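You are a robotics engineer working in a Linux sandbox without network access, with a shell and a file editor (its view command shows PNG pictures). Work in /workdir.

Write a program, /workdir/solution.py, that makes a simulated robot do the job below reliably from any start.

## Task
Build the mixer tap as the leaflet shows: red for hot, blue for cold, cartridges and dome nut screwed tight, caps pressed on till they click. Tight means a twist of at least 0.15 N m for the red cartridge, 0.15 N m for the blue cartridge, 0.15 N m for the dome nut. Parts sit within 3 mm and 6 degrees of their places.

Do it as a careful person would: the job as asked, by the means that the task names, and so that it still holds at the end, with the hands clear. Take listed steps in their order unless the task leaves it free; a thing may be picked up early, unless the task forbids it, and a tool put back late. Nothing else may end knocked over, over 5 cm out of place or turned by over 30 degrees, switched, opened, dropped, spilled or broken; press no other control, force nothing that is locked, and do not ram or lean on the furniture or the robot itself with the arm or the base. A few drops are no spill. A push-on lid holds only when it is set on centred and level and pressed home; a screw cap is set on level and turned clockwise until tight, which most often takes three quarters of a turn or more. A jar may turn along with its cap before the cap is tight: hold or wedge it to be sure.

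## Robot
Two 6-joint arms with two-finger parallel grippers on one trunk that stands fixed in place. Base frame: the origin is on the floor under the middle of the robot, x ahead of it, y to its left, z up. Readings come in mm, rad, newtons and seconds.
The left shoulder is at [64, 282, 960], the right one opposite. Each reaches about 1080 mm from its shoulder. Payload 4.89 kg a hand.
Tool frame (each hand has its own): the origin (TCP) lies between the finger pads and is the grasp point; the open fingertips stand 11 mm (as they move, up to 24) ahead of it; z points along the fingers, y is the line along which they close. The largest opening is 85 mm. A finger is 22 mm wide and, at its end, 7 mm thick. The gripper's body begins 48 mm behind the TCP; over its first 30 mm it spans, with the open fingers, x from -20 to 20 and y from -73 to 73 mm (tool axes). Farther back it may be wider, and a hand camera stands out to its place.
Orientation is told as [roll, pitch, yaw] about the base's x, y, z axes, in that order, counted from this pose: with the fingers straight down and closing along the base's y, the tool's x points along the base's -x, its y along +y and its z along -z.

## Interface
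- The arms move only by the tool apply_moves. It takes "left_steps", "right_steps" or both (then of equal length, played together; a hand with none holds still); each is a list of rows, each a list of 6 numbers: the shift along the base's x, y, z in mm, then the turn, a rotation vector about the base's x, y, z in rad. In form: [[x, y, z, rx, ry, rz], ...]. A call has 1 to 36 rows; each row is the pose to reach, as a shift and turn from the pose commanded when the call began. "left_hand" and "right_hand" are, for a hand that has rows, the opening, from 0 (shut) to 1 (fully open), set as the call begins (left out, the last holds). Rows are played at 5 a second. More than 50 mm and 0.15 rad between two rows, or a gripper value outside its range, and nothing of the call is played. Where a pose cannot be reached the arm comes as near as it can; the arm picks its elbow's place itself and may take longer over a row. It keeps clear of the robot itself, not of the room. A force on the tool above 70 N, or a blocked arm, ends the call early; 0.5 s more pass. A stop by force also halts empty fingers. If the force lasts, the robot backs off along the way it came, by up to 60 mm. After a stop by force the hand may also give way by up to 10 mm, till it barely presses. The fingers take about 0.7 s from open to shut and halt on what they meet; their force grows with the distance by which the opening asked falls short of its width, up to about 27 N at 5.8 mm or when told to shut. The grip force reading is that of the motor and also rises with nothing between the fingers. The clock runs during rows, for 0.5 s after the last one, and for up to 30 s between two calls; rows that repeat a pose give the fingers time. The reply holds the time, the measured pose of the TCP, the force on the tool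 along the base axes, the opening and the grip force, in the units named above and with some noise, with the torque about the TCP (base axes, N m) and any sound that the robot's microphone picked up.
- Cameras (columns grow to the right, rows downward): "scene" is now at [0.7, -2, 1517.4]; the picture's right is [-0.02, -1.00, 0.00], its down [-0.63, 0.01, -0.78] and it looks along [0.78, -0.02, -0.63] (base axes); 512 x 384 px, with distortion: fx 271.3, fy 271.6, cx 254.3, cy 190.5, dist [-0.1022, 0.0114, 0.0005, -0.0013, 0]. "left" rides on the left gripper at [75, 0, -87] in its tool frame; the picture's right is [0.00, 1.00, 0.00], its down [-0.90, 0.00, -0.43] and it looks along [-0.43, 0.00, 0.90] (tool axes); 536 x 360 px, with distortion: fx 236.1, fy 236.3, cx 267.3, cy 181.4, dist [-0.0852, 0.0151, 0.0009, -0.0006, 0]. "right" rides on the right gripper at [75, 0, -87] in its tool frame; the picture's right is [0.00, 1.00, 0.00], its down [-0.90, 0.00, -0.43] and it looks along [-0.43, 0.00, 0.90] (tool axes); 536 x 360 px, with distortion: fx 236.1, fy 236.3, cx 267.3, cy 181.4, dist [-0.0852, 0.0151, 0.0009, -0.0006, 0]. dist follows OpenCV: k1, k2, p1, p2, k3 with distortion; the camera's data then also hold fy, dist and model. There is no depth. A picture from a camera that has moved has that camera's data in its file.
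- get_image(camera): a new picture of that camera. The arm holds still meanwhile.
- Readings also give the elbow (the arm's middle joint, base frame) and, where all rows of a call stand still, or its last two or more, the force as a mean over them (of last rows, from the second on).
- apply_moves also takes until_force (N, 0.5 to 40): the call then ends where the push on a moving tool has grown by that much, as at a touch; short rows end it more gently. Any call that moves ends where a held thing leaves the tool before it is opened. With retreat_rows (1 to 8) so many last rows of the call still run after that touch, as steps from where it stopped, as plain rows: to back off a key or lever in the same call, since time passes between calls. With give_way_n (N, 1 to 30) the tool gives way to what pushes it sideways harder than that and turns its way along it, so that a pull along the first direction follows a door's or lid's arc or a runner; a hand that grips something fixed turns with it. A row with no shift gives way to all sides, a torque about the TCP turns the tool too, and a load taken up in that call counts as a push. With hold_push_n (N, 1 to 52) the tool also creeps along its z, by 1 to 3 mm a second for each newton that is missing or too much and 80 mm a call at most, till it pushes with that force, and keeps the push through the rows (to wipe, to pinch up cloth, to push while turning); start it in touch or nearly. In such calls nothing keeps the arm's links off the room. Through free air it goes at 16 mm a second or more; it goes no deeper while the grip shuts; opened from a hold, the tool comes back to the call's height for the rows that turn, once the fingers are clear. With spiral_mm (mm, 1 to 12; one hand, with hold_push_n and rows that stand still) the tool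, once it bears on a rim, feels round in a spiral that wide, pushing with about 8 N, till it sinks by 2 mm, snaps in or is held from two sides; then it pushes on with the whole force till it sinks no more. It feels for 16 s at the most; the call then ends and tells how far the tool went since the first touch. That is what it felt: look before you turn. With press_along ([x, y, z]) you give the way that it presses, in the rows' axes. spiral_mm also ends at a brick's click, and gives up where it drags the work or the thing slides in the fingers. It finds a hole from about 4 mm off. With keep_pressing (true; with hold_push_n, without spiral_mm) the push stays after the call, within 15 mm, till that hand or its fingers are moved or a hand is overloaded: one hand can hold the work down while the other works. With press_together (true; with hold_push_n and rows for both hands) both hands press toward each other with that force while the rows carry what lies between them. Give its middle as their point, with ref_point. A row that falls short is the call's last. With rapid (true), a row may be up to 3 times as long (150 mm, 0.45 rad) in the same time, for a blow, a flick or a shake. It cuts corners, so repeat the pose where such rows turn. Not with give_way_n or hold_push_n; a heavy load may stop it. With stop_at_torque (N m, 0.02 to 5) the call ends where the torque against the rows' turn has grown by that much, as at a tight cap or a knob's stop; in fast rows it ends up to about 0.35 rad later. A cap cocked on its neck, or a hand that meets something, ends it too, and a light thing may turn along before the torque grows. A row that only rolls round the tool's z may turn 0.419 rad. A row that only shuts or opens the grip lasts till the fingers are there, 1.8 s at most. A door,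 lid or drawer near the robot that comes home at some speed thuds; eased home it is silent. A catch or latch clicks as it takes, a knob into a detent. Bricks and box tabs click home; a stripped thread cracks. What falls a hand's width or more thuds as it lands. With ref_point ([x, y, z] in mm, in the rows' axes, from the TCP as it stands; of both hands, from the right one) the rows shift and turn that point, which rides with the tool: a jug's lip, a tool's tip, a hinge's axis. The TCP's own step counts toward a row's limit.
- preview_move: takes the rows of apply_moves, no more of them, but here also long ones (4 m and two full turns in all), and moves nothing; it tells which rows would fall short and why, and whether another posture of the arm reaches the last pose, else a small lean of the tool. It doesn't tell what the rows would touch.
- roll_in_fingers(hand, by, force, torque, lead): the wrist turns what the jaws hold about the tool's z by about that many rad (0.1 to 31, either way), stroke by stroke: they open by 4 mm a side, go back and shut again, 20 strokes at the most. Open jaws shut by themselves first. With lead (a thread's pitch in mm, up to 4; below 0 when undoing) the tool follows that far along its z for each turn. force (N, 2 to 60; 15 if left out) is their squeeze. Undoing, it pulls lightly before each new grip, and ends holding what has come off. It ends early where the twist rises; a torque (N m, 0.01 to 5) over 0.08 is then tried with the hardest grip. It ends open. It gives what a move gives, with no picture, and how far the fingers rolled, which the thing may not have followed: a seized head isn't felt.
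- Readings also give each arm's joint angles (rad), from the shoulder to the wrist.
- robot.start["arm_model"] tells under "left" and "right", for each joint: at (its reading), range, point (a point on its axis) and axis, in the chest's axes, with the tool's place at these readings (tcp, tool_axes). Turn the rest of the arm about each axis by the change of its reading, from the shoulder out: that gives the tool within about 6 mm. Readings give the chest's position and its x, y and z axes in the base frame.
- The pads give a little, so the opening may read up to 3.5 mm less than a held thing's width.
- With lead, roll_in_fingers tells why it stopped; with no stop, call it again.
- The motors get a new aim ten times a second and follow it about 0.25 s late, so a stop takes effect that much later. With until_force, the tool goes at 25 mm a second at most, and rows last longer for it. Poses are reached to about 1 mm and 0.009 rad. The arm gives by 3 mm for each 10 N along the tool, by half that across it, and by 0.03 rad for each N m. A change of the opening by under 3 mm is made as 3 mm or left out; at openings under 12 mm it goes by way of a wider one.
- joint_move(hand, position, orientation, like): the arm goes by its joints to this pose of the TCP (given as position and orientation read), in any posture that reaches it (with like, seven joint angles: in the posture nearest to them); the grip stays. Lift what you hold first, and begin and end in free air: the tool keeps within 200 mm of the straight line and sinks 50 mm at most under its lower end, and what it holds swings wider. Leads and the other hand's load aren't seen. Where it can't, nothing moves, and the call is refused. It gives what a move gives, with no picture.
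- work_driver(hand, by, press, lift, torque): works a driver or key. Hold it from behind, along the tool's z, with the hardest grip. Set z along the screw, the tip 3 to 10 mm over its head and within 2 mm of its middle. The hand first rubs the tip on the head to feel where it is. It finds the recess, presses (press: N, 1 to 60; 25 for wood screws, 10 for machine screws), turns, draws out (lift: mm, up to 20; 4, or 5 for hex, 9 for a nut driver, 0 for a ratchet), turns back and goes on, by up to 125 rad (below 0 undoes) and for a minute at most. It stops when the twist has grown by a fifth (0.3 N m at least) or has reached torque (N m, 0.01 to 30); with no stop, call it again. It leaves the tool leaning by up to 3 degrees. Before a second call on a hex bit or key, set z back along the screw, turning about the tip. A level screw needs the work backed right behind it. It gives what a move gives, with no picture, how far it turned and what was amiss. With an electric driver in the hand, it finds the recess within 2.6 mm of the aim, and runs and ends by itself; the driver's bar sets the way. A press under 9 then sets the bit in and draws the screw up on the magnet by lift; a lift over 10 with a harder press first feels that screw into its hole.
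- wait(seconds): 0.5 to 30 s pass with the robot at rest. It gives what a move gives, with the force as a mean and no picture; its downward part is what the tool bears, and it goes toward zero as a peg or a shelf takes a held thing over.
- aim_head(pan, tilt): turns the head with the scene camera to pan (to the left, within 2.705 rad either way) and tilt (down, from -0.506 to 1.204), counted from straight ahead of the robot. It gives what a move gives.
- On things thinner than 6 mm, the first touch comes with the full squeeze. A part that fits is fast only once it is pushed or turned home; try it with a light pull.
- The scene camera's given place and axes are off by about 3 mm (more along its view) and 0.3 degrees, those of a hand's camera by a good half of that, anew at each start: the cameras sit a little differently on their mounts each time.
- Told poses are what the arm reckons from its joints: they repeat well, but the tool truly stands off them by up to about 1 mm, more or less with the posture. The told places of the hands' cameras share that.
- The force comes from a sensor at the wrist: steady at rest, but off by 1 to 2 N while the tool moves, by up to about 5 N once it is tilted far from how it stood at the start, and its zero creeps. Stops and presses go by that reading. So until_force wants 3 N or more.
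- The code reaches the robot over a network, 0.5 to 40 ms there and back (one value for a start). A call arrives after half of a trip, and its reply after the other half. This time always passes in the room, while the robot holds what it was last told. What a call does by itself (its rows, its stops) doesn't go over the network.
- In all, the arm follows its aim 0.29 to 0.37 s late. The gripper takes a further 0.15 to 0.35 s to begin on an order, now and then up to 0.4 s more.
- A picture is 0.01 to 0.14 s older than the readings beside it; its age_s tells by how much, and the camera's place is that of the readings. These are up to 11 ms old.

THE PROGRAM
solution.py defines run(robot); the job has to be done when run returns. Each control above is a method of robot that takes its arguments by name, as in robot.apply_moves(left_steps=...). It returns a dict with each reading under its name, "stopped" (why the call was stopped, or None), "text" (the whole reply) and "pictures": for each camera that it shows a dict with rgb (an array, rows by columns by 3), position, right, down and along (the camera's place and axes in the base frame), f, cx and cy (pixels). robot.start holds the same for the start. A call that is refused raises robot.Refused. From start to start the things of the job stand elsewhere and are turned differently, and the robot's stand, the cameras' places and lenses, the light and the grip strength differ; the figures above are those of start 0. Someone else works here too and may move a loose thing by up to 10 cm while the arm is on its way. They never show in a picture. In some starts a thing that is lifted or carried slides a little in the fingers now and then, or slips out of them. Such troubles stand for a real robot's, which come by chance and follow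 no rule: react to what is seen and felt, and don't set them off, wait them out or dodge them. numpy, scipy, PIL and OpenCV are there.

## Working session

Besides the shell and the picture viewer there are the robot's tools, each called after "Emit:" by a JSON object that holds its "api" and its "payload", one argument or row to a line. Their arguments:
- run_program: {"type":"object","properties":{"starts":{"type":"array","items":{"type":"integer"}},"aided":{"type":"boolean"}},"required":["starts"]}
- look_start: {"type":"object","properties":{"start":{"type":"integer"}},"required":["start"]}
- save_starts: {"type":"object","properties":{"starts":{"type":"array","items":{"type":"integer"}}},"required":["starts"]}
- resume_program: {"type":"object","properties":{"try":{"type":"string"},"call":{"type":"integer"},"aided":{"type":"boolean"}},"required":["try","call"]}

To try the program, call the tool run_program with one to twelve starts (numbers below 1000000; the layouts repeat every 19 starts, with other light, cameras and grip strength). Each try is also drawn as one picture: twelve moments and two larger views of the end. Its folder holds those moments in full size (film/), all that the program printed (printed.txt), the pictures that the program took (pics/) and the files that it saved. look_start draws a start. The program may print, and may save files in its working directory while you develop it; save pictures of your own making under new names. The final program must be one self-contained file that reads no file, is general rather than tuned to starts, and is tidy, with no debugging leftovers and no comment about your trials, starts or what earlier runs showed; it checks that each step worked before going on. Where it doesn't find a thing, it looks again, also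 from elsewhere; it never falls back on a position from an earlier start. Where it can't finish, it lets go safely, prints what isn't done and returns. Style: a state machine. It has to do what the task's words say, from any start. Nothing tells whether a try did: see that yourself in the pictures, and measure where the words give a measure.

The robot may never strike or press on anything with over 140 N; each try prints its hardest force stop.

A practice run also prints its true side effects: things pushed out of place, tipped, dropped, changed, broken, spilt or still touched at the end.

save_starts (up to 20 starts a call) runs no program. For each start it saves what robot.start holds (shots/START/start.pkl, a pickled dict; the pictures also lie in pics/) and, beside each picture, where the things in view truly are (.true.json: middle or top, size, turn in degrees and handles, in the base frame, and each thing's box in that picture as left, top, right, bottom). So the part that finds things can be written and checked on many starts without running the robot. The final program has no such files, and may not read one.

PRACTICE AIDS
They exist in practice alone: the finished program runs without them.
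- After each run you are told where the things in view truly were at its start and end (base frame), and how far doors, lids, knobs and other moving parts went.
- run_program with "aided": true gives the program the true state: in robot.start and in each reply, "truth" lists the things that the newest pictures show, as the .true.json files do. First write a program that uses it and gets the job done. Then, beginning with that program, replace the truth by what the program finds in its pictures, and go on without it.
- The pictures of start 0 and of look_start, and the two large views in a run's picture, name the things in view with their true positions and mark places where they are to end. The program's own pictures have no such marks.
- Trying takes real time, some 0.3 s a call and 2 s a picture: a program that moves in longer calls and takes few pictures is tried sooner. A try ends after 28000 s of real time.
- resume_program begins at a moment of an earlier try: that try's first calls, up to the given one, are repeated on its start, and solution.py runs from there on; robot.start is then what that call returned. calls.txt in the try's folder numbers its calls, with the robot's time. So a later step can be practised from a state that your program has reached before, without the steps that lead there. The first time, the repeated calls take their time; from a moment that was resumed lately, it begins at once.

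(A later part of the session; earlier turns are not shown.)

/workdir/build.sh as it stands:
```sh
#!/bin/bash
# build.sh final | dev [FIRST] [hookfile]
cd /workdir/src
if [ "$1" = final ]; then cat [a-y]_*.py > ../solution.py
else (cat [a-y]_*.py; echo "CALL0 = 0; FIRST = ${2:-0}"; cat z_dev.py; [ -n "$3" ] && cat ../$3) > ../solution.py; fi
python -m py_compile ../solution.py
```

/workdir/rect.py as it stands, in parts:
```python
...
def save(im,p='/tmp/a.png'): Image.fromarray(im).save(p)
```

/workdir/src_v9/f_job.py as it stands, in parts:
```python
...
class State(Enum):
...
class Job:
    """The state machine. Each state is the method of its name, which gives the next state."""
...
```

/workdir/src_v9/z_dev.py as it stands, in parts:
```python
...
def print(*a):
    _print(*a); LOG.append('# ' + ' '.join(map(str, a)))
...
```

View /tmp/v.png

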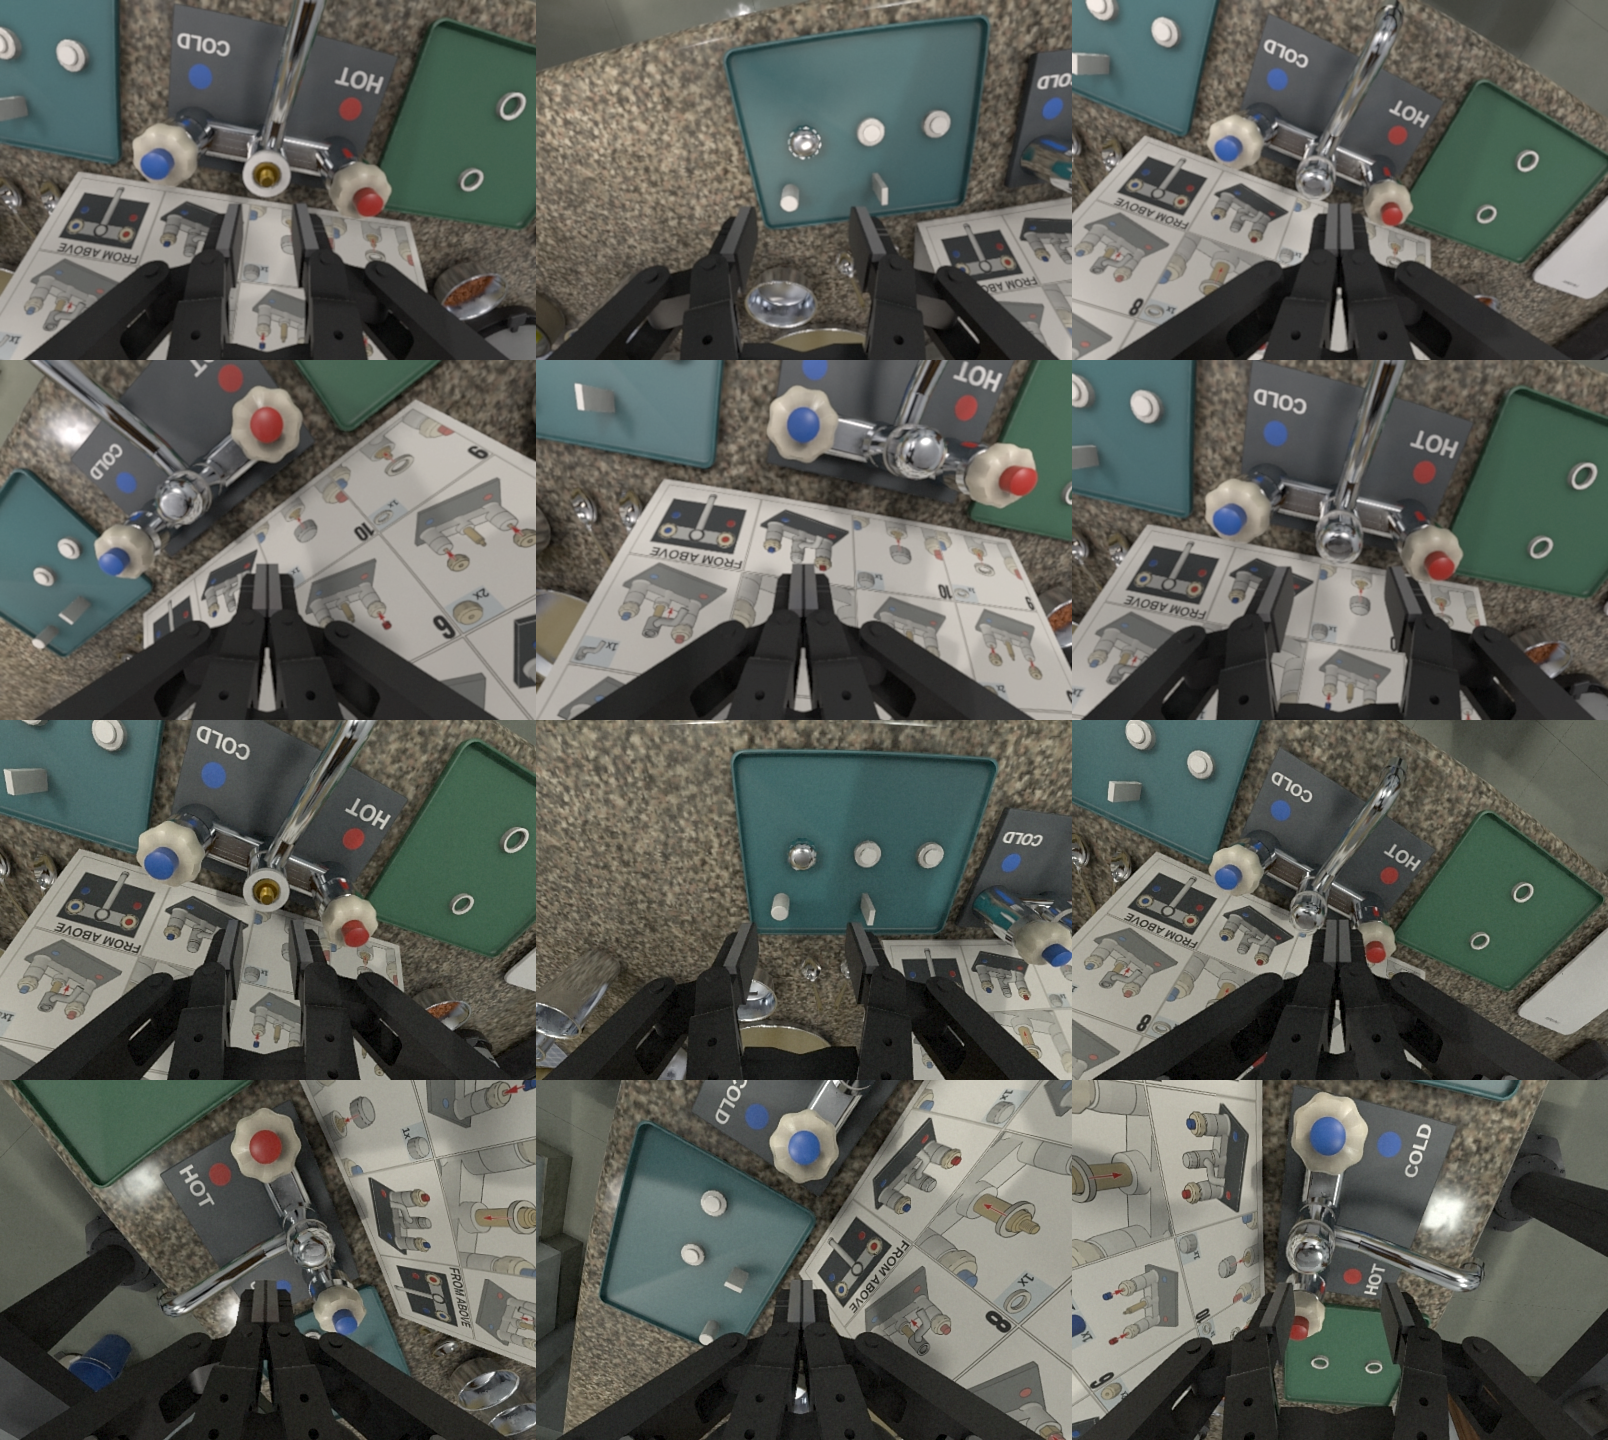

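Emit:
{"api": "run_program", "payload": {
  "starts": [128,129,130,131,132,133,134,135,136,137,138,139]
}}

```text
start 128: the program ran to its end; ended at 1248 s after 553 calls; force stops 0; side effects: none; picture: runs/043_start128/film.png
truly, at the start (base frame, mm): mixer body middle [798.0, 35.0, 912.0], turned -92.0 degrees; rubber seal middle [725.0, -138.0, 868.0], turned 180.0 degrees; chrome cover middle [745.0, 370.0, 878.0], turned -180.0 degrees; tap handle middle [835.0, 370.0, 875.0], turned -180.0 degrees; glide ring middle [785.0, -143.0, 874.0], turned 180.0 degrees; rubber seal middle [724.0, -193.0, 868.0], turned 180.0 degrees; chrome cover middle [745.0, 210.0, 878.0], turned -180.0 degrees; tap handle middle [835.0, 210.0, 875.0], turned -180.0 degrees; glide ring middle [784.0, -213.0, 874.0], turned 180.0 degrees; swivel spout middle [844.0, -242.0, 899.0], turned 180.0 degrees; red cartridge middle [835.0, 290.0, 897.0], turned 180.0 degrees; red handle cap middle [724.0, -308.0, 870.0], turned 180.0 degrees; blue cartridge middle [745.0, 290.0, 897.0], turned 180.0 degrees; blue handle cap middle [724.0, -253.0, 870.0], turned 180.0 degrees; dome nut middle [784.0, -283.0, 875.0], turned 180.0 degrees; kitchen scale tare button middle [714.0, 475.0, 879.0], slid to -0.0 (shut 0.0, open 2.0)
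truly, at the end (base frame, mm): mixer body middle [798.0, 35.0, 912.0], turned -92.0 degrees; chrome cover middle [831.0, -42.0, 924.0], turned 130.0 degrees; tap handle middle [836.0, 109.0, 949.0], turned 178.0 degrees; glide ring middle [834.0, 34.0, 909.0], turned -132.0 degrees; chrome cover middle [835.0, 108.0, 924.0], turned 160.0 degrees; tap handle middle [831.0, -41.0, 949.0], turned 178.0 degrees; glide ring middle [833.0, 33.0, 950.0], turned -171.0 degrees; swivel spout middle [767.0, 36.0, 944.0], turned -92.0 degrees; red handle cap middle [836.0, 108.0, 967.0], turned -151.0 degrees; blue handle cap middle [831.0, -41.0, 967.0], turned -160.0 degrees; dome nut middle [833.0, 34.0, 964.0], turned -163.0 degrees; kitchen scale middle [800.0, 530.0, 869.0], turned -90.0 degrees; green tray middle [790.0, 290.0, 866.0], turned -90.0 degrees
truly, parts that move: kitchen scale tare button slides from 0 (shut) to 2 (open) mm: -0 at the start, -0 to -0 on the way, -0 at the end; top drawer slides from 0 (shut) to 515 (open) mm: -0 at the start, -0 to -0 on the way, -0 at the end
Step 8, tap handle: it stood -8 degrees askew
The tap is built.

start 129: the program ran to its end; ended at 1217 s after 521 calls; force stops 0; side effects: none; picture: runs/043_start129/film.png
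truly, at the start (base frame, mm): mixer body middle [734.0, -41.0, 912.0], turned 175.0 degrees; rubber seal middle [672.0, -220.0, 868.0], turned 179.0 degrees; chrome cover middle [682.0, 312.0, 878.0], turned -180.0 degrees; tap handle middle [772.0, 312.0, 875.0], turned -180.0 degrees; glide ring middle [732.0, -226.0, 874.0], turned 179.0 degrees; rubber seal middle [671.0, -275.0, 868.0], turned 179.0 degrees; chrome cover middle [682.0, 152.0, 878.0], turned -180.0 degrees; tap handle middle [772.0, 152.0, 875.0], turned -180.0 degrees; glide ring middle [731.0, -296.0, 874.0], turned 179.0 degrees; swivel spout middle [791.0, -326.0, 899.0], turned 179.0 degrees; red cartridge middle [772.0, 232.0, 897.0], turned -180.0 degrees; red handle cap middle [670.0, -390.0, 870.0], turned 179.0 degrees; blue cartridge middle [682.0, 232.0, 897.0], turned -180.0 degrees; blue handle cap middle [671.0, -335.0, 870.0], turned 179.0 degrees; dome nut middle [730.0, -366.0, 875.0], turned 179.0 degrees; kitchen scale tare button middle [664.0, 425.0, 879.0], slid to -0.0 (shut 0.0, open 2.0)
truly, at the end (base frame, mm): mixer body middle [734.0, -42.0, 912.0], turned 175.0 degrees; chrome cover middle [656.0, -71.0, 924.0], turned 150.0 degrees; tap handle middle [806.0, -83.0, 949.0], turned 174.0 degrees; glide ring middle [731.0, -76.0, 950.0], turned -110.0 degrees; chrome cover middle [806.0, -82.0, 924.0], turned 170.0 degrees; tap handle middle [657.0, -71.0, 949.0], turned 130.0 degrees; glide ring middle [731.0, -77.0, 909.0], turned -160.0 degrees; swivel spout middle [736.0, -10.0, 944.0], turned 176.0 degrees; red cartridge middle [806.0, -83.0, 936.0], turned -174.0 degrees; red handle cap middle [806.0, -83.0, 967.0], turned -146.0 degrees; blue cartridge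 middle [656.0, -70.0, 936.0], turned -175.0 degrees; blue handle cap middle [656.0, -70.0, 967.0], turned -161.0 degrees; dome nut middle [731.0, -77.0, 964.0], turned -144.0 degrees; kitchen scale middle [750.0, 480.0, 869.0], turned -90.0 degrees; teal tray middle [736.0, -306.0, 881.0], turned -91.0 degrees; green tray middle [727.0, 232.0, 866.0], turned -90.0 degrees
truly, parts that move: kitchen scale tare button slides from 0 (shut) to 2 (open) mm: -0 at the start, -0 to -0 on the way, -0 at the end; top drawer slides from 0 (shut) to 515 (open) mm: -0 at the start, -0 to -0 on the way, -0 at the end
The tap is built.

start 130: the program ran to its end; ended at 1323 s after 564 calls; force stops 0; side effects: none; picture: runs/043_start130/film.png
truly, at the start (base frame, mm): mixer body middle [784.0, -61.0, 912.0], turned -93.0 degrees; rubber seal middle [725.0, -275.0, 868.0], turned 179.0 degrees; chrome cover middle [744.0, 277.0, 878.0], turned 177.0 degrees; tap handle middle [834.0, 272.0, 875.0], turned 177.0 degrees; glide ring middle [785.0, -281.0, 874.0], turned 179.0 degrees; rubber seal middle [723.0, -330.0, 868.0], turned 179.0 degrees; chrome cover middle [736.0, 117.0, 878.0], turned 177.0 degrees; tap handle middle [826.0, 112.0, 875.0], turned 177.0 degrees; glide ring middle [783.0, -351.0, 874.0], turned 179.0 degrees; swivel spout middle [842.0, -382.0, 899.0], turned 179.0 degrees; red cartridge middle [830.0, 192.0, 897.0], turned 177.0 degrees; red handle cap middle [721.0, -445.0, 870.0], turned 179.0 degrees; blue cartridge middle [740.0, 197.0, 897.0], turned 177.0 degrees; blue handle cap middle [722.0, -390.0, 870.0], turned 179.0 degrees; dome nut middle [781.0, -421.0, 875.0], turned 179.0 degrees; kitchen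 scale tare button middle [714.0, 375.0, 879.0], slid to -0.0 (shut 0.0, open 2.0)
truly, at the end (base frame, mm): mixer body middle [784.0, -61.0, 912.0], turned -93.0 degrees; chrome cover middle [824.0, 12.0, 924.0], turned 147.0 degrees; tap handle middle [815.0, -137.0, 949.0], turned 88.0 degrees; glide ring middle [820.0, -62.0, 909.0], turned -103.0 degrees; chrome cover middle [815.0, -136.0, 924.0], turned -176.0 degrees; tap handle middle [824.0, 12.0, 949.0], turned 178.0 degrees; glide ring middle [819.0, -63.0, 950.0], turned -172.0 degrees; swivel spout middle [753.0, -58.0, 944.0], turned -94.0 degrees; red handle cap middle [823.0, 12.0, 967.0], turned -146.0 degrees; blue cartridge middle [815.0, -137.0, 936.0], turned 164.0 degrees; dome nut middle [819.0, -62.0, 964.0], turned -153.0 degrees; kitchen scale middle [800.0, 430.0, 869.0], turned -90.0 degrees; teal tray middle [788.0, -361.0, 881.0], turned -91.0 degrees; potato middle [760.0, 640.0, 886.0], turned 180.0 degrees
truly, parts that move: kitchen scale tare button slides from 0 (shut) to 2 (open) mm: -0 at the start, -0 to -0 on the way, -0 at the end; top drawer slides from 0 (shut) to 515 (open) mm: -0 at the start, -0 to -0 on the way, -0 at the end
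Step 5, chrome cover: it is not there on a closer look
Step 8, tap handle: it slipped out of the fingers
The tap is built.

start 131: the program ran to its end; ended at 1238 s after 517 calls; force stops 0; side effects: none; picture: runs/043_start131/film.png
truly, at the start (base frame, mm): mixer body middle [751.0, -122.0, 912.0], turned -96.0 degrees; rubber seal middle [675.0, -295.0, 868.0], turned 180.0 degrees; chrome cover middle [688.0, 227.0, 878.0], turned -179.0 degrees; tap handle middle [778.0, 228.0, 875.0], turned -179.0 degrees; glide ring middle [735.0, -300.0, 874.0], turned 180.0 degrees; rubber seal middle [675.0, -350.0, 868.0], turned 180.0 degrees; chrome cover middle [690.0, 67.0, 878.0], turned -179.0 degrees; tap handle middle [780.0, 68.0, 875.0], turned -179.0 degrees; glide ring middle [735.0, -370.0, 874.0], turned 180.0 degrees; swivel spout middle [795.0, -399.0, 899.0], turned 180.0 degrees; red cartridge middle [779.0, 148.0, 897.0], turned -179.0 degrees; red handle cap middle [675.0, -465.0, 870.0], turned 180.0 degrees; blue cartridge middle [689.0, 147.0, 897.0], turned -179.0 degrees; blue handle cap middle [675.0, -410.0, 870.0], turned 180.0 degrees; dome nut middle [735.0, -440.0, 875.0], turned 180.0 degrees; teal tray middle [740.0, -380.0, 881.0], turned -90.0 degrees
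truly, at the end (base frame, mm): mixer body middle [751.0, -122.0, 912.0], turned -96.0 degrees; chrome cover middle [777.0, -199.0, 924.0], turned 161.0 degrees; tap handle middle [778.0, -199.0, 949.0], turned 85.0 degrees; glide ring middle [786.0, -125.0, 909.0], turned -131.0 degrees; chrome cover middle [793.0, -50.0, 924.0], turned 171.0 degrees; tap handle middle [793.0, -50.0, 949.0], turned 176.0 degrees; swivel spout middle [719.0, -119.0, 944.0], turned -96.0 degrees; red cartridge middle [793.0, -51.0, 936.0], turned -165.0 degrees; red handle cap middle [793.0, -51.0, 967.0], turned -143.0 degrees; blue cartridge middle [778.0, -200.0, 936.0], turned 167.0 degrees; blue handle cap middle [778.0, -200.0, 967.0], turned -159.0 degrees; dome nut middle [785.0, -125.0, 964.0], turned -153.0 degrees; potato middle [710.0, 590.0, 886.0], turned 180.0 degrees; teal tray middle [740.0, -380.0, 881.0], turned -90.0 degrees; kitchen scale middle [750.0, 380.0, 869.0], turned -90.0 degrees
truly, parts that move: kitchen scale tare button slides from 0 (shut) to 2 (open) mm: -0 at the start, -0 to -0 on the way, -0 at the end
Step 8, tap handle: it stood -11 degrees askew
The tap is built.

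start 132: the program ran to its end; ended at 1345 s after 558 calls; force stops 0; side effects: none; picture: runs/043_start132/film.png
truly, at the start (base frame, mm): mixer body middle [812.0, -16.0, 912.0], turned -93.0 degrees; rubber seal middle [719.0, -192.0, 868.0], turned 179.0 degrees; chrome cover middle [745.0, 320.0, 878.0], turned 180.0 degrees; tap handle middle [835.0, 320.0, 875.0], turned 180.0 degrees; glide ring middle [779.0, -198.0, 874.0], turned 179.0 degrees; rubber seal middle [718.0, -247.0, 868.0], turned 179.0 degrees; chrome cover middle [745.0, 160.0, 878.0], turned 180.0 degrees; tap handle middle [835.0, 160.0, 875.0], turned 180.0 degrees; glide ring middle [777.0, -268.0, 874.0], turned 179.0 degrees; swivel spout middle [837.0, -299.0, 899.0], turned 179.0 degrees; red cartridge middle [835.0, 240.0, 897.0], turned 180.0 degrees; red handle cap middle [716.0, -362.0, 870.0], turned 179.0 degrees; blue cartridge middle [745.0, 240.0, 897.0], turned 180.0 degrees; blue handle cap middle [717.0, -307.0, 870.0], turned 179.0 degrees; dome nut middle [776.0, -338.0, 875.0], turned 179.0 degrees; kitchen scale tare button middle [714.0, 425.0, 879.0], slid to -0.0 (shut 0.0, open 2.0)
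truly, at the end (base frame, mm): mixer body middle [812.0, -17.0, 912.0], turned -93.0 degrees; chrome cover middle [852.0, 56.0, 924.0], turned 150.0 degrees; tap handle middle [852.0, 57.0, 949.0], turned -138.0 degrees; glide ring middle [847.0, -19.0, 950.0], turned 159.0 degrees; chrome cover middle [844.0, -94.0, 924.0], turned 170.0 degrees; tap handle middle [843.0, -93.0, 949.0], turned 176.0 degrees; glide ring middle [848.0, -19.0, 909.0], turned -151.0 degrees; swivel spout middle [781.0, -15.0, 944.0], turned -93.0 degrees; red cartridge middle [851.0, 56.0, 936.0], turned 136.0 degrees; red handle cap middle [851.0, 56.0, 967.0], turned -147.0 degrees; blue cartridge middle [843.0, -94.0, 936.0], turned 78.0 degrees; blue handle cap middle [843.0, -94.0, 967.0], turned 174.0 degrees; dome nut middle [847.0, -19.0, 964.0], turned -161.0 degrees; kitchen scale middle [800.0, 480.0, 869.0], turned -90.0 degrees; teal tray middle [782.0, -279.0, 881.0], turned -91.0 degrees
truly, parts that move: kitchen scale tare button slides from 0 (shut) to 2 (open) mm: -0 at the start, -0 to -0 on the way, -0 at the end
Step 8, tap handle: it stood 5 degrees askew
Step 12, swivel spout: the spout pointed -5 degrees off
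The tap is built.

start 133: the program ran to its end; ended at 1269 s after 544 calls; force stops 0; side effects: none; picture: runs/043_start133/film.png
truly, at the start (base frame, mm): mixer body middle [787.0, -81.0, 912.0], turned -3.0 degrees; rubber seal middle [724.0, -235.0, 868.0], turned 180.0 degrees; chrome cover middle [745.0, 270.0, 878.0], turned 180.0 degrees; tap handle middle [835.0, 270.0, 875.0], turned 180.0 degrees; glide ring middle [784.0, -240.0, 874.0], turned 180.0 degrees; rubber seal middle [723.0, -290.0, 868.0], turned 180.0 degrees; chrome cover middle [745.0, 110.0, 878.0], turned 180.0 degrees; tap handle middle [835.0, 110.0, 875.0], turned 180.0 degrees; glide ring middle [783.0, -310.0, 874.0], turned 180.0 degrees; swivel spout middle [843.0, -339.0, 899.0], turned 180.0 degrees; red cartridge middle [835.0, 190.0, 897.0], turned 180.0 degrees; blue cartridge middle [745.0, 190.0, 897.0], turned 180.0 degrees; blue handle cap middle [723.0, -350.0, 870.0], turned 180.0 degrees; dome nut middle [783.0, -380.0, 875.0], turned 180.0 degrees; kitchen scale tare button middle [714.0, 375.0, 879.0], slid to -0.0 (shut 0.0, open 2.0); green tray middle [790.0, 190.0, 866.0], turned -90.0 degrees
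truly, at the end (base frame, mm): mixer body middle [787.0, -81.0, 912.0], turned -3.0 degrees; chrome cover middle [864.0, -49.0, 924.0], turned 160.0 degrees; tap handle middle [714.0, -41.0, 949.0], turned 178.0 degrees; glide ring middle [789.0, -46.0, 950.0], turned 143.0 degrees; chrome cover middle [714.0, -41.0, 924.0], turned 170.0 degrees; tap handle middle [865.0, -51.0, 949.0], turned 87.0 degrees; glide ring middle [789.0, -45.0, 909.0], turned -160.0 degrees; swivel spout middle [785.0, -112.0, 944.0], turned -4.0 degrees; red cartridge middle [714.0, -42.0, 936.0], turned -174.0 degrees; red handle cap middle [714.0, -42.0, 967.0], turned -148.0 degrees; blue cartridge middle [864.0, -50.0, 936.0], turned 177.0 degrees; dome nut middle [789.0, -46.0, 964.0], turned -145.0 degrees; kitchen scale middle [800.0, 430.0, 869.0], turned -90.0 degrees; teal tray middle [788.0, -320.0, 881.0], turned -90.0 degrees; potato middle [760.0, 640.0, 886.0], turned 180.0 degrees
truly, parts that move: kitchen scale tare button slides from 0 (shut) to 2 (open) mm: -0 at the start, -0 to -0 on the way, -0 at the end; kettle switch turns from 0 (shut) to 14 (open) degrees: 0 at the start, 0 to 0 on the way, 0 at the end; top drawer slides from 0 (shut) to 515 (open) mm: -0 at the start, -0 to -0 on the way, -0 at the end
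Step 8, tap handle: it stood -10 degrees askew
The tap is built.

start 134: the program ran to its end; ended at 1190 s after 504 calls; force stops 0; side effects: none; picture: runs/043_start134/film.png
truly, at the start (base frame, mm): mixer body middle [756.0, -18.0, 912.0], turned -95.0 degrees; rubber seal middle [675.0, -195.0, 868.0], turned 180.0 degrees; chrome cover middle [695.0, 320.0, 878.0], turned -180.0 degrees; tap handle middle [785.0, 320.0, 875.0], turned -180.0 degrees; glide ring middle [735.0, -200.0, 874.0], turned -180.0 degrees; rubber seal middle [675.0, -250.0, 868.0], turned 180.0 degrees; chrome cover middle [695.0, 160.0, 878.0], turned -180.0 degrees; tap handle middle [785.0, 160.0, 875.0], turned -180.0 degrees; glide ring middle [735.0, -270.0, 874.0], turned -180.0 degrees; swivel spout middle [795.0, -299.0, 899.0], turned 180.0 degrees; red cartridge middle [785.0, 240.0, 897.0], turned 180.0 degrees; red handle cap middle [675.0, -365.0, 870.0], turned -180.0 degrees; blue cartridge middle [695.0, 240.0, 897.0], turned 180.0 degrees; dome nut middle [735.0, -340.0, 875.0], turned -180.0 degrees; kitchen scale tare button middle [664.0, 425.0, 879.0], slid to -0.0 (shut 0.0, open 2.0); green tray middle [740.0, 240.0, 866.0], turned -90.0 degrees
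truly, at the end (base frame, mm): mixer body middle [756.0, -18.0, 912.0], turned -95.0 degrees; chrome cover middle [798.0, 53.0, 924.0], turned 140.0 degrees; tap handle middle [798.0, 53.0, 949.0], turned 175.0 degrees; glide ring middle [791.0, -21.0, 909.0], turned -142.0 degrees; chrome cover middle [784.0, -95.0, 924.0], turned 170.0 degrees; tap handle middle [784.0, -96.0, 949.0], turned 177.0 degrees; glide ring middle [791.0, -21.0, 950.0], turned -171.0 degrees; swivel spout middle [725.0, -14.0, 944.0], turned -96.0 degrees; red handle cap middle [798.0, 54.0, 967.0], turned -146.0 degrees; blue cartridge middle [784.0, -96.0, 936.0], turned -173.0 degrees; dome nut middle [791.0, -21.0, 964.0], turned -153.0 degrees; kitchen scale middle [750.0, 480.0, 869.0], turned -90.0 degrees; teal tray middle [740.0, -280.0, 881.0], turned -90.0 degrees; green tray middle [740.0, 240.0, 866.0], turned -90.0 degrees; potato middle [710.0, 690.0, 886.0], turned -180.0 degrees
truly, parts that move: kitchen scale tare button slides from 0 (shut) to 2 (open) mm: -0 at the start, -0 to -0 on the way, -0 at the end; kettle lid turns from 0 (shut) to 82 (open) degrees: -0 at the start, -0 to -0 on the way, -0 at the end; kettle switch turns from 0 (shut) to 14 (open) degrees: 0 at the start, 0 to 0 on the way, 0 at the end; top drawer slides from 0 (shut) to 515 (open) mm: -0 at the start, -0 to -0 on the way, -0 at the end
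The tap is built.

start 135: the program ran to its end; ended at 1559 s after 700 calls; force stops 0; side effects: none; picture: runs/043_start135/film.png
truly, at the start (base frame, mm): mixer body middle [676.0, -74.0, 912.0], turned -175.0 degrees; rubber seal middle [616.0, -236.0, 868.0], turned 179.0 degrees; chrome cover middle [637.0, 281.0, 878.0], turned -180.0 degrees; tap handle middle [727.0, 282.0, 875.0], turned -180.0 degrees; glide ring middle [675.0, -243.0, 874.0], turned 179.0 degrees; rubber seal middle [614.0, -291.0, 868.0], turned 179.0 degrees; chrome cover middle [638.0, 121.0, 878.0], turned -180.0 degrees; tap handle middle [728.0, 122.0, 875.0], turned -180.0 degrees; glide ring middle [674.0, -313.0, 874.0], turned 179.0 degrees; swivel spout middle [733.0, -343.0, 899.0], turned 179.0 degrees; red cartridge middle [727.0, 202.0, 897.0], turned -180.0 degrees; red handle cap middle [611.0, -406.0, 870.0], turned 179.0 degrees; blue cartridge middle [637.0, 201.0, 897.0], turned -180.0 degrees; blue handle cap middle [613.0, -351.0, 870.0], turned 179.0 degrees; dome nut middle [672.0, -383.0, 875.0], turned 179.0 degrees; green tray middle [682.0, 201.0, 866.0], turned -90.0 degrees
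truly, at the end (base frame, mm): mixer body middle [676.0, -74.0, 912.0], turned -176.0 degrees; chrome cover middle [605.0, -114.0, 924.0], turned 150.0 degrees; tap handle middle [753.0, -104.0, 949.0], turned 139.0 degrees; glide ring middle [679.0, -110.0, 909.0], turned -176.0 degrees; chrome cover middle [754.0, -102.0, 924.0], turned 160.0 degrees; tap handle middle [604.0, -115.0, 949.0], turned 140.0 degrees; glide ring middle [679.0, -109.0, 950.0], turned -116.0 degrees; swivel spout middle [674.0, -43.0, 944.0], turned -176.0 degrees; red cartridge middle [754.0, -103.0, 936.0], turned -175.0 degrees; red handle cap middle [754.0, -103.0, 967.0], turned -158.0 degrees; blue cartridge middle [604.0, -115.0, 936.0], turned 177.0 degrees; blue handle cap middle [604.0, -115.0, 967.0], turned -147.0 degrees; dome nut middle [679.0, -109.0, 964.0], turned -145.0 degrees; kitchen scale middle [700.0, 430.0, 869.0], turned -90.0 degrees; teal tray middle [678.0, -323.0, 881.0], turned -91.0 degrees; potato middle [660.0, 640.0, 886.0], turned 180.0 degrees
truly, parts that move: kitchen scale tare button slides from 0 (shut) to 2 (open) mm: -0 at the start, -0 to -0 on the way, -0 at the end
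Step 2, rubber seal: it slipped out of the fingers
Step 2, rubber seal: it slipped out of the fingers
Step 2, rubber seal: it slipped out of the fingers
Step 7, tap handle: it slipped out of the fingers
Step 7, tap handle: it is not there on a closer look
The tap is built.

start 136: the program ran to its end; ended at 1158 s after 493 calls; force stops 0; side effects: none; picture: runs/043_start136/film.png
truly, at the start (base frame, mm): mixer body middle [756.0, 78.0, 912.0], turned -88.0 degrees; rubber seal middle [673.0, -98.0, 868.0], turned 178.0 degrees; chrome cover middle [688.0, 411.0, 878.0], turned -179.0 degrees; tap handle middle [778.0, 414.0, 875.0], turned -179.0 degrees; glide ring middle [733.0, -105.0, 874.0], turned 178.0 degrees; rubber seal middle [671.0, -153.0, 868.0], turned 178.0 degrees; chrome cover middle [692.0, 252.0, 878.0], turned -179.0 degrees; tap handle middle [782.0, 254.0, 875.0], turned -179.0 degrees; glide ring middle [730.0, -175.0, 874.0], turned 178.0 degrees; swivel spout middle [789.0, -207.0, 899.0], turned 178.0 degrees; red cartridge middle [780.0, 334.0, 897.0], turned -179.0 degrees; red handle cap middle [666.0, -268.0, 870.0], turned 178.0 degrees; blue cartridge middle [690.0, 332.0, 897.0], turned -179.0 degrees; blue handle cap middle [668.0, -213.0, 870.0], turned 178.0 degrees; dome nut middle [727.0, -245.0, 875.0], turned 178.0 degrees; kitchen scale tare button middle [664.0, 525.0, 879.0], slid to -0.0 (shut 0.0, open 2.0)
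truly, at the end (base frame, mm): mixer body middle [756.0, 78.0, 912.0], turned -88.0 degrees; chrome cover middle [793.0, 5.0, 924.0], turned 141.0 degrees; tap handle middle [788.0, 155.0, 949.0], turned -179.0 degrees; glide ring middle [791.0, 79.0, 909.0], turned 157.0 degrees; chrome cover middle [788.0, 155.0, 924.0], turned 152.0 degrees; tap handle middle [794.0, 5.0, 949.0], turned 179.0 degrees; glide ring middle [791.0, 79.0, 950.0], turned -173.0 degrees; swivel spout middle [724.0, 77.0, 944.0], turned -89.0 degrees; red handle cap middle [788.0, 154.0, 967.0], turned -147.0 degrees; blue handle cap middle [793.0, 4.0, 967.0], turned -157.0 degrees; dome nut middle [791.0, 79.0, 964.0], turned -147.0 degrees; kitchen scale tare button middle [664.0, 525.0, 879.0], slid to -0.0 (shut 0.0, open 2.0); green tray middle [735.0, 333.0, 866.0], turned -89.0 degrees; kitchen scale middle [750.0, 580.0, 869.0], turned -90.0 degrees
truly, parts that move: kitchen scale tare button slides from 0 (shut) to 2 (open) mm: -0 at the start, -0 to -0 on the way, -0 at the end
The tap is built.

start 137: the program ran to its end; ended at 1236 s after 525 calls; force stops 0; side effects: none; picture: runs/043_start137/film.png
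truly, at the start (base frame, mm): mixer body middle [751.0, -114.0, 912.0], turned -92.0 degrees; rubber seal middle [670.0, -309.0, 868.0], turned 178.0 degrees; chrome cover middle [695.0, 220.0, 878.0], turned 180.0 degrees; tap handle middle [785.0, 220.0, 875.0], turned 180.0 degrees; glide ring middle [730.0, -316.0, 874.0], turned 178.0 degrees; rubber seal middle [668.0, -364.0, 868.0], turned 178.0 degrees; chrome cover middle [695.0, 60.0, 878.0], turned 180.0 degrees; tap handle middle [785.0, 60.0, 875.0], turned 180.0 degrees; glide ring middle [728.0, -386.0, 874.0], turned 178.0 degrees; swivel spout middle [787.0, -417.0, 899.0], turned 178.0 degrees; red cartridge middle [785.0, 140.0, 897.0], turned 180.0 degrees; red handle cap middle [665.0, -479.0, 870.0], turned 178.0 degrees; blue cartridge middle [695.0, 140.0, 897.0], turned 180.0 degrees; blue handle cap middle [666.0, -424.0, 870.0], turned 178.0 degrees; dome nut middle [725.0, -456.0, 875.0], turned 178.0 degrees; teal tray middle [732.0, -396.0, 881.0], turned -92.0 degrees
truly, at the end (base frame, mm): mixer body middle [751.0, -113.0, 912.0], turned -91.0 degrees; chrome cover middle [784.0, -188.0, 924.0], turned 160.0 degrees; tap handle middle [785.0, -189.0, 949.0], turned 133.0 degrees; glide ring middle [787.0, -114.0, 909.0], turned -133.0 degrees; chrome cover middle [788.0, -40.0, 924.0], turned 170.0 degrees; tap handle middle [788.0, -39.0, 949.0], turned 180.0 degrees; glide ring middle [786.0, -114.0, 950.0], turned -161.0 degrees; swivel spout middle [720.0, -112.0, 944.0], turned -92.0 degrees; red cartridge middle [788.0, -39.0, 936.0], turned -165.0 degrees; red handle cap middle [788.0, -39.0, 967.0], turned -145.0 degrees; blue cartridge middle [784.0, -189.0,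 936.0], turned 167.0 degrees; dome nut middle [786.0, -114.0, 964.0], turned -148.0 degrees; teal tray middle [732.0, -396.0, 881.0], turned -92.0 degrees; potato middle [710.0, 590.0, 886.0], turned 180.0 degrees; kitchen scale middle [750.0, 380.0, 869.0], turned -90.0 degrees
truly, parts that move: kitchen scale tare button slides from 0 (shut) to 2 (open) mm: -0 at the start, -0 to -0 on the way, -0 at the end; top drawer slides from 0 (shut) to 515 (open) mm: -0 at the start, -0 to -0 on the way, -0 at the end
Step 8, tap handle: it stood -7 degrees askew
The tap is built.

start 138: the program ran to its end; ended at 1163 s after 502 calls; force stops 0; side effects: none; picture: runs/043_start138/film.png
truly, at the start (base frame, mm): mixer body middle [722.0, -67.0, 912.0], turned -88.0 degrees; rubber seal middle [667.0, -258.0, 868.0], turned -179.0 degrees; chrome cover middle [695.0, 270.0, 878.0], turned -180.0 degrees; tap handle middle [785.0, 270.0, 875.0], turned -180.0 degrees; glide ring middle [727.0, -262.0, 874.0], turned -179.0 degrees; rubber seal middle [667.0, -313.0, 868.0], turned -179.0 degrees; chrome cover middle [695.0, 110.0, 878.0], turned -180.0 degrees; tap handle middle [785.0, 110.0, 875.0], turned -180.0 degrees; glide ring middle [728.0, -332.0, 874.0], turned -179.0 degrees; swivel spout middle [788.0, -360.0, 899.0], turned -179.0 degrees; red cartridge middle [785.0, 190.0, 897.0], turned 180.0 degrees; red handle cap middle [669.0, -428.0, 870.0], turned -179.0 degrees; blue cartridge middle [695.0, 190.0, 897.0], turned 180.0 degrees; blue handle cap middle [668.0, -373.0, 870.0], turned -179.0 degrees; dome nut middle [729.0, -402.0, 875.0], turned -179.0 degrees; kitchen scale tare button middle [664.0, 375.0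, 879.0], slid to -0.0 (shut 0.0, open 2.0)
truly, at the end (base frame, mm): mixer body middle [723.0, -68.0, 912.0], turned -88.0 degrees; chrome cover middle [761.0, -141.0, 924.0], turned 140.0 degrees; tap handle middle [755.0, 9.0, 949.0], turned 139.0 degrees; glide ring middle [758.0, -66.0, 909.0], turned -129.0 degrees; chrome cover middle [755.0, 8.0, 924.0], turned 180.0 degrees; tap handle middle [760.0, -141.0, 949.0], turned -178.0 degrees; glide ring middle [758.0, -67.0, 950.0], turned -159.0 degrees; swivel spout middle [691.0, -68.0, 944.0], turned -88.0 degrees; red cartridge middle [755.0, 9.0, 936.0], turned -164.0 degrees; red handle cap middle [755.0, 9.0, 967.0], turned -148.0 degrees; blue cartridge middle [761.0, -141.0, 936.0], turned 167.0 degrees; blue handle cap middle [761.0, -141.0, 967.0], turned -155.0 degrees; dome nut middle [758.0, -66.0, 964.0], turned -142.0 degrees; kitchen scale middle [750.0, 430.0, 869.0], turned -90.0 degrees; teal tray middle [733.0, -342.0, 881.0], turned -89.0 degrees; potato middle [710.0, 640.0, 886.0], turned -180.0 degrees
truly, parts that move: kitchen scale tare button slides from 0 (shut) to 2 (open) mm: -0 at the start, -0 to -0 on the way, -0 at the end
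The tap is built.

start 139: the program ran to its end; ended at 1241 s after 505 calls; force stops 0; side effects: none; picture: runs/043_start139/film.png
truly, at the start (base frame, mm): mixer body middle [752.0, -9.0, 912.0], turned -89.0 degrees; rubber seal middle [675.0, -196.0, 868.0], turned 180.0 degrees; chrome cover middle [685.0, 323.0, 878.0], turned 179.0 degrees; tap handle middle [775.0, 322.0, 875.0], turned 179.0 degrees; glide ring middle [735.0, -201.0, 874.0], turned 180.0 degrees; rubber seal middle [675.0, -251.0, 868.0], turned 180.0 degrees; chrome cover middle [683.0, 163.0, 878.0], turned 179.0 degrees; tap handle middle [773.0, 162.0, 875.0], turned 179.0 degrees; glide ring middle [735.0, -271.0, 874.0], turned 180.0 degrees; swivel spout middle [794.0, -300.0, 899.0], turned 180.0 degrees; red cartridge middle [774.0, 242.0, 897.0], turned 179.0 degrees; red handle cap middle [674.0, -366.0, 870.0], turned 180.0 degrees; blue cartridge middle [684.0, 243.0, 897.0], turned 179.0 degrees; blue handle cap middle [674.0, -311.0, 870.0], turned 180.0 degrees; dome nut middle [734.0, -341.0, 875.0], turned 180.0 degrees; kitchen scale tare button middle [664.0, 425.0, 879.0], slid to -0.0 (shut 0.0, open 2.0)
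truly, at the end (base frame, mm): mixer body middle [752.0, -9.0, 912.0], turned -89.0 degrees; chrome cover middle [787.0, 67.0, 924.0], turned 149.0 degrees; tap handle middle [786.0, 66.0, 949.0], turned 92.0 degrees; glide ring middle [788.0, -9.0, 909.0], turned -142.0 degrees; chrome cover middle [788.0, -85.0, 924.0], turned 179.0 degrees; tap handle middle [789.0, -83.0, 949.0], turned -178.0 degrees; glide ring middle [787.0, -9.0, 950.0], turned -169.0 degrees; swivel spout middle [721.0, -9.0, 944.0], turned -90.0 degrees; red handle cap middle [786.0, 66.0, 967.0], turned -146.0 degrees; blue cartridge middle [788.0, -84.0, 936.0], turned -174.0 degrees; blue handle cap middle [788.0, -84.0, 967.0], turned -161.0 degrees; dome nut middle [787.0, -9.0, 964.0], turned -157.0 degrees; kitchen scale middle [750.0, 480.0, 869.0], turned -90.0 degrees; teal tray middle [739.0, -281.0, 881.0], turned -90.0 degrees; green tray middle [729.0, 243.0, 866.0], turned -91.0 degrees; potato middle [710.0, 690.0, 886.0], turned 180.0 degrees
truly, parts that move: kitchen scale tare button slides from 0 (shut) to 2 (open) mm: -0 at the start, -0 to -0 on the way, -0 at the end; top drawer slides from 0 (shut) to 515 (open) mm: -0 at the start, -0 to -0 on the way, -0 at the end
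The tap is built.
```

```bash
cd /workdir; python3 - <<'EOF'
import glob
from PIL import Image
import numpy as np
def im(f): return (255*(np.array(Image.open(f).convert('RGB'))/255)**0.75).astype(np.uint8)
def fs(s): return sorted(glob.glob(f'runs/043_start{s}/pics/*.png'), key=lambda f:int(f.split('/')[-1].split('_')[0]))
ims=[im(fs(s)[-3]) for s in (130,133,134,137)]+[im(fs(131)[-8]), im(fs(131)[-3])]
Image.fromarray(np.vstack([np.hstack(ims[:3]),np.hstack(ims[3:])])).save('/tmp/v.png')
f=[x for x in fs(135) if 'scene' not in x]
print(len(f),[x.split('/')[-1] for x in f[10:70]])
small=[np.array(Image.fromarray(im(x)).resize((268,180))) for x in f[14:62]]
Image.fromarray(np.vstack([np.hstack(small[i:i+6]) for i in range(0,48,6)])).save('/tmp/w.png')
EOF
```

```text
147 ['035_right.png', '037_right.png', '046_right.png', '050_left.png', '053_left.png', '055_left.png', '059_left.png', '067_left.png', '076_left.png', '082_left.png', '086_right.png', '088_right.png', '092_right.png', '101_right.png', '103_right.png', '106_right.png', '111_right.png', '116_right.png', '120_right.png', '125_right.png', '129_right.png', '133_right.png', '137_right.png', '139_right.png', '143_right.png', '151_right.png', '154_right.png', '156_right.png', '161_right.png', '165_right.png', '170_right.png', '174_right.png', '178_right.png', '183_right.png', '186_right.png', '188_right.png', '192_right.png', '200_right.png', '202_right.png', '205_right.png', '210_right.png', '214_right.png', '218_right.png', '223_right.png', '227_right.png', '231_right.png', '234_right.png', '237_right.png', '240_right.png', '250_right.png', '257_right.png', '263_right.png', '266_left.png', '268_left.png', '271_left.png', '279_left.png', '286_left.png', '319_left.png', '327_right.png', '329_right.png']
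```

View /tmp/v.png

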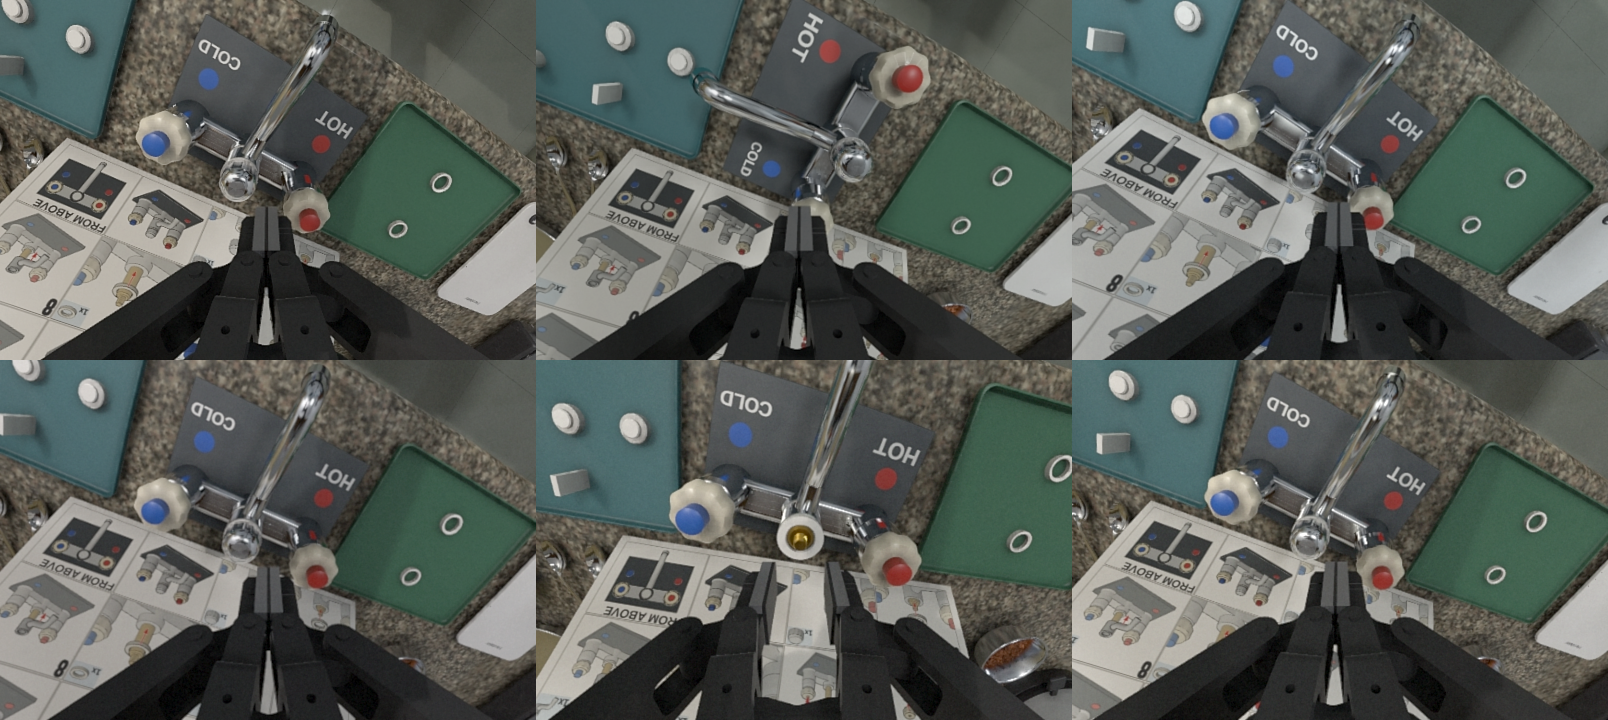

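View /tmp/w.png

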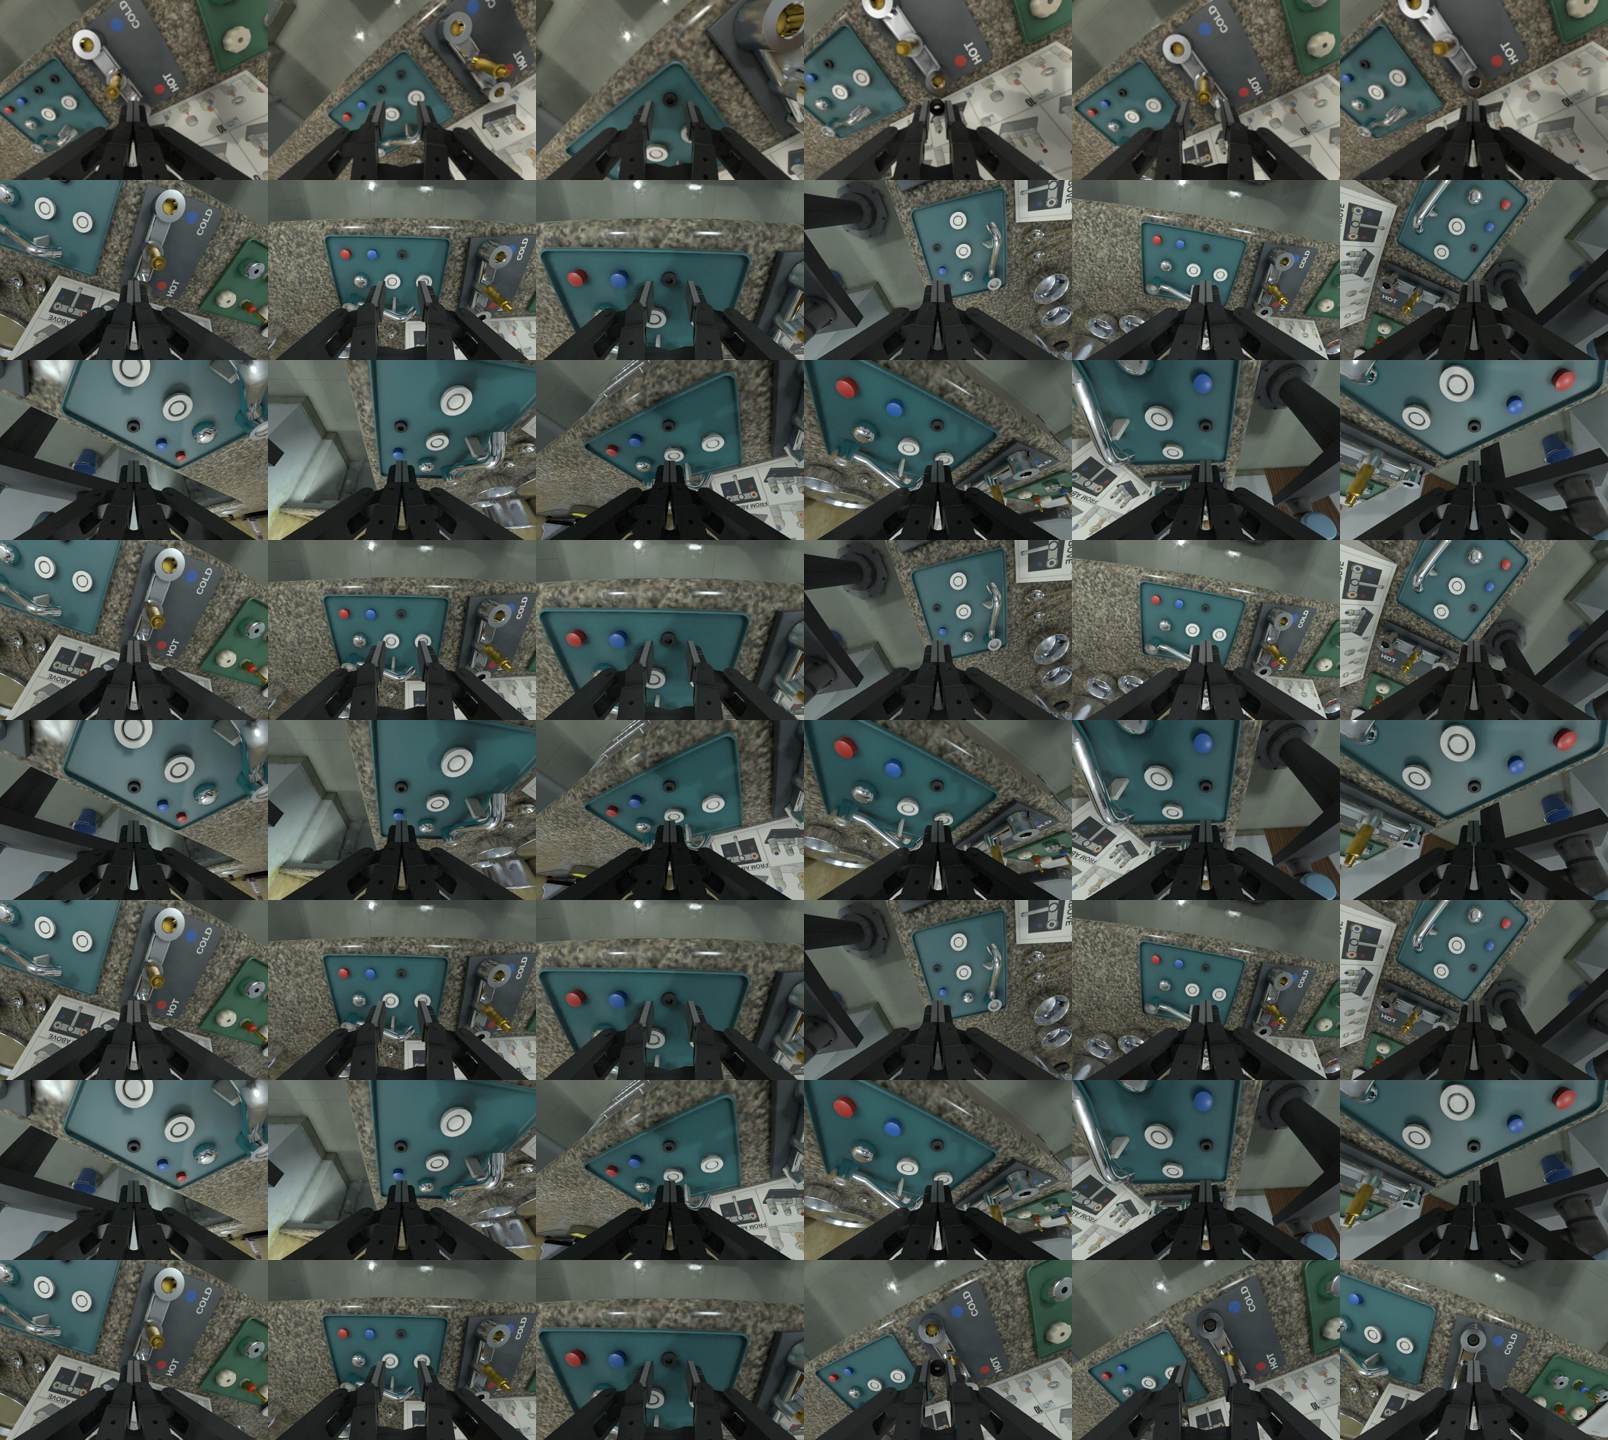

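```bash
cd /workdir; python3 - <<'EOF'
import glob
from PIL import Image
import numpy as np
def im(f): return (255*(np.array(Image.open(f).convert('RGB'))/255)**0.75).astype(np.uint8)
fs=sorted(glob.glob('runs/043_start133/pics/*.png'), key=lambda f:int(f.split('/')[-1].split('_')[0]))
Image.fromarray(np.hstack([im(f) for f in fs[-2:]])).save('/tmp/v.png')
EOF
cat > hook_tmp.py <<'EOF'
def hook(job):
    adv = Job.advance
    def stop(self):
        r = adv(self); return State.END if self.done > 1 else r
    Job.advance = stop
EOF
./build.sh dev 0 hook_tmp.py
```

```text
(no output)
```

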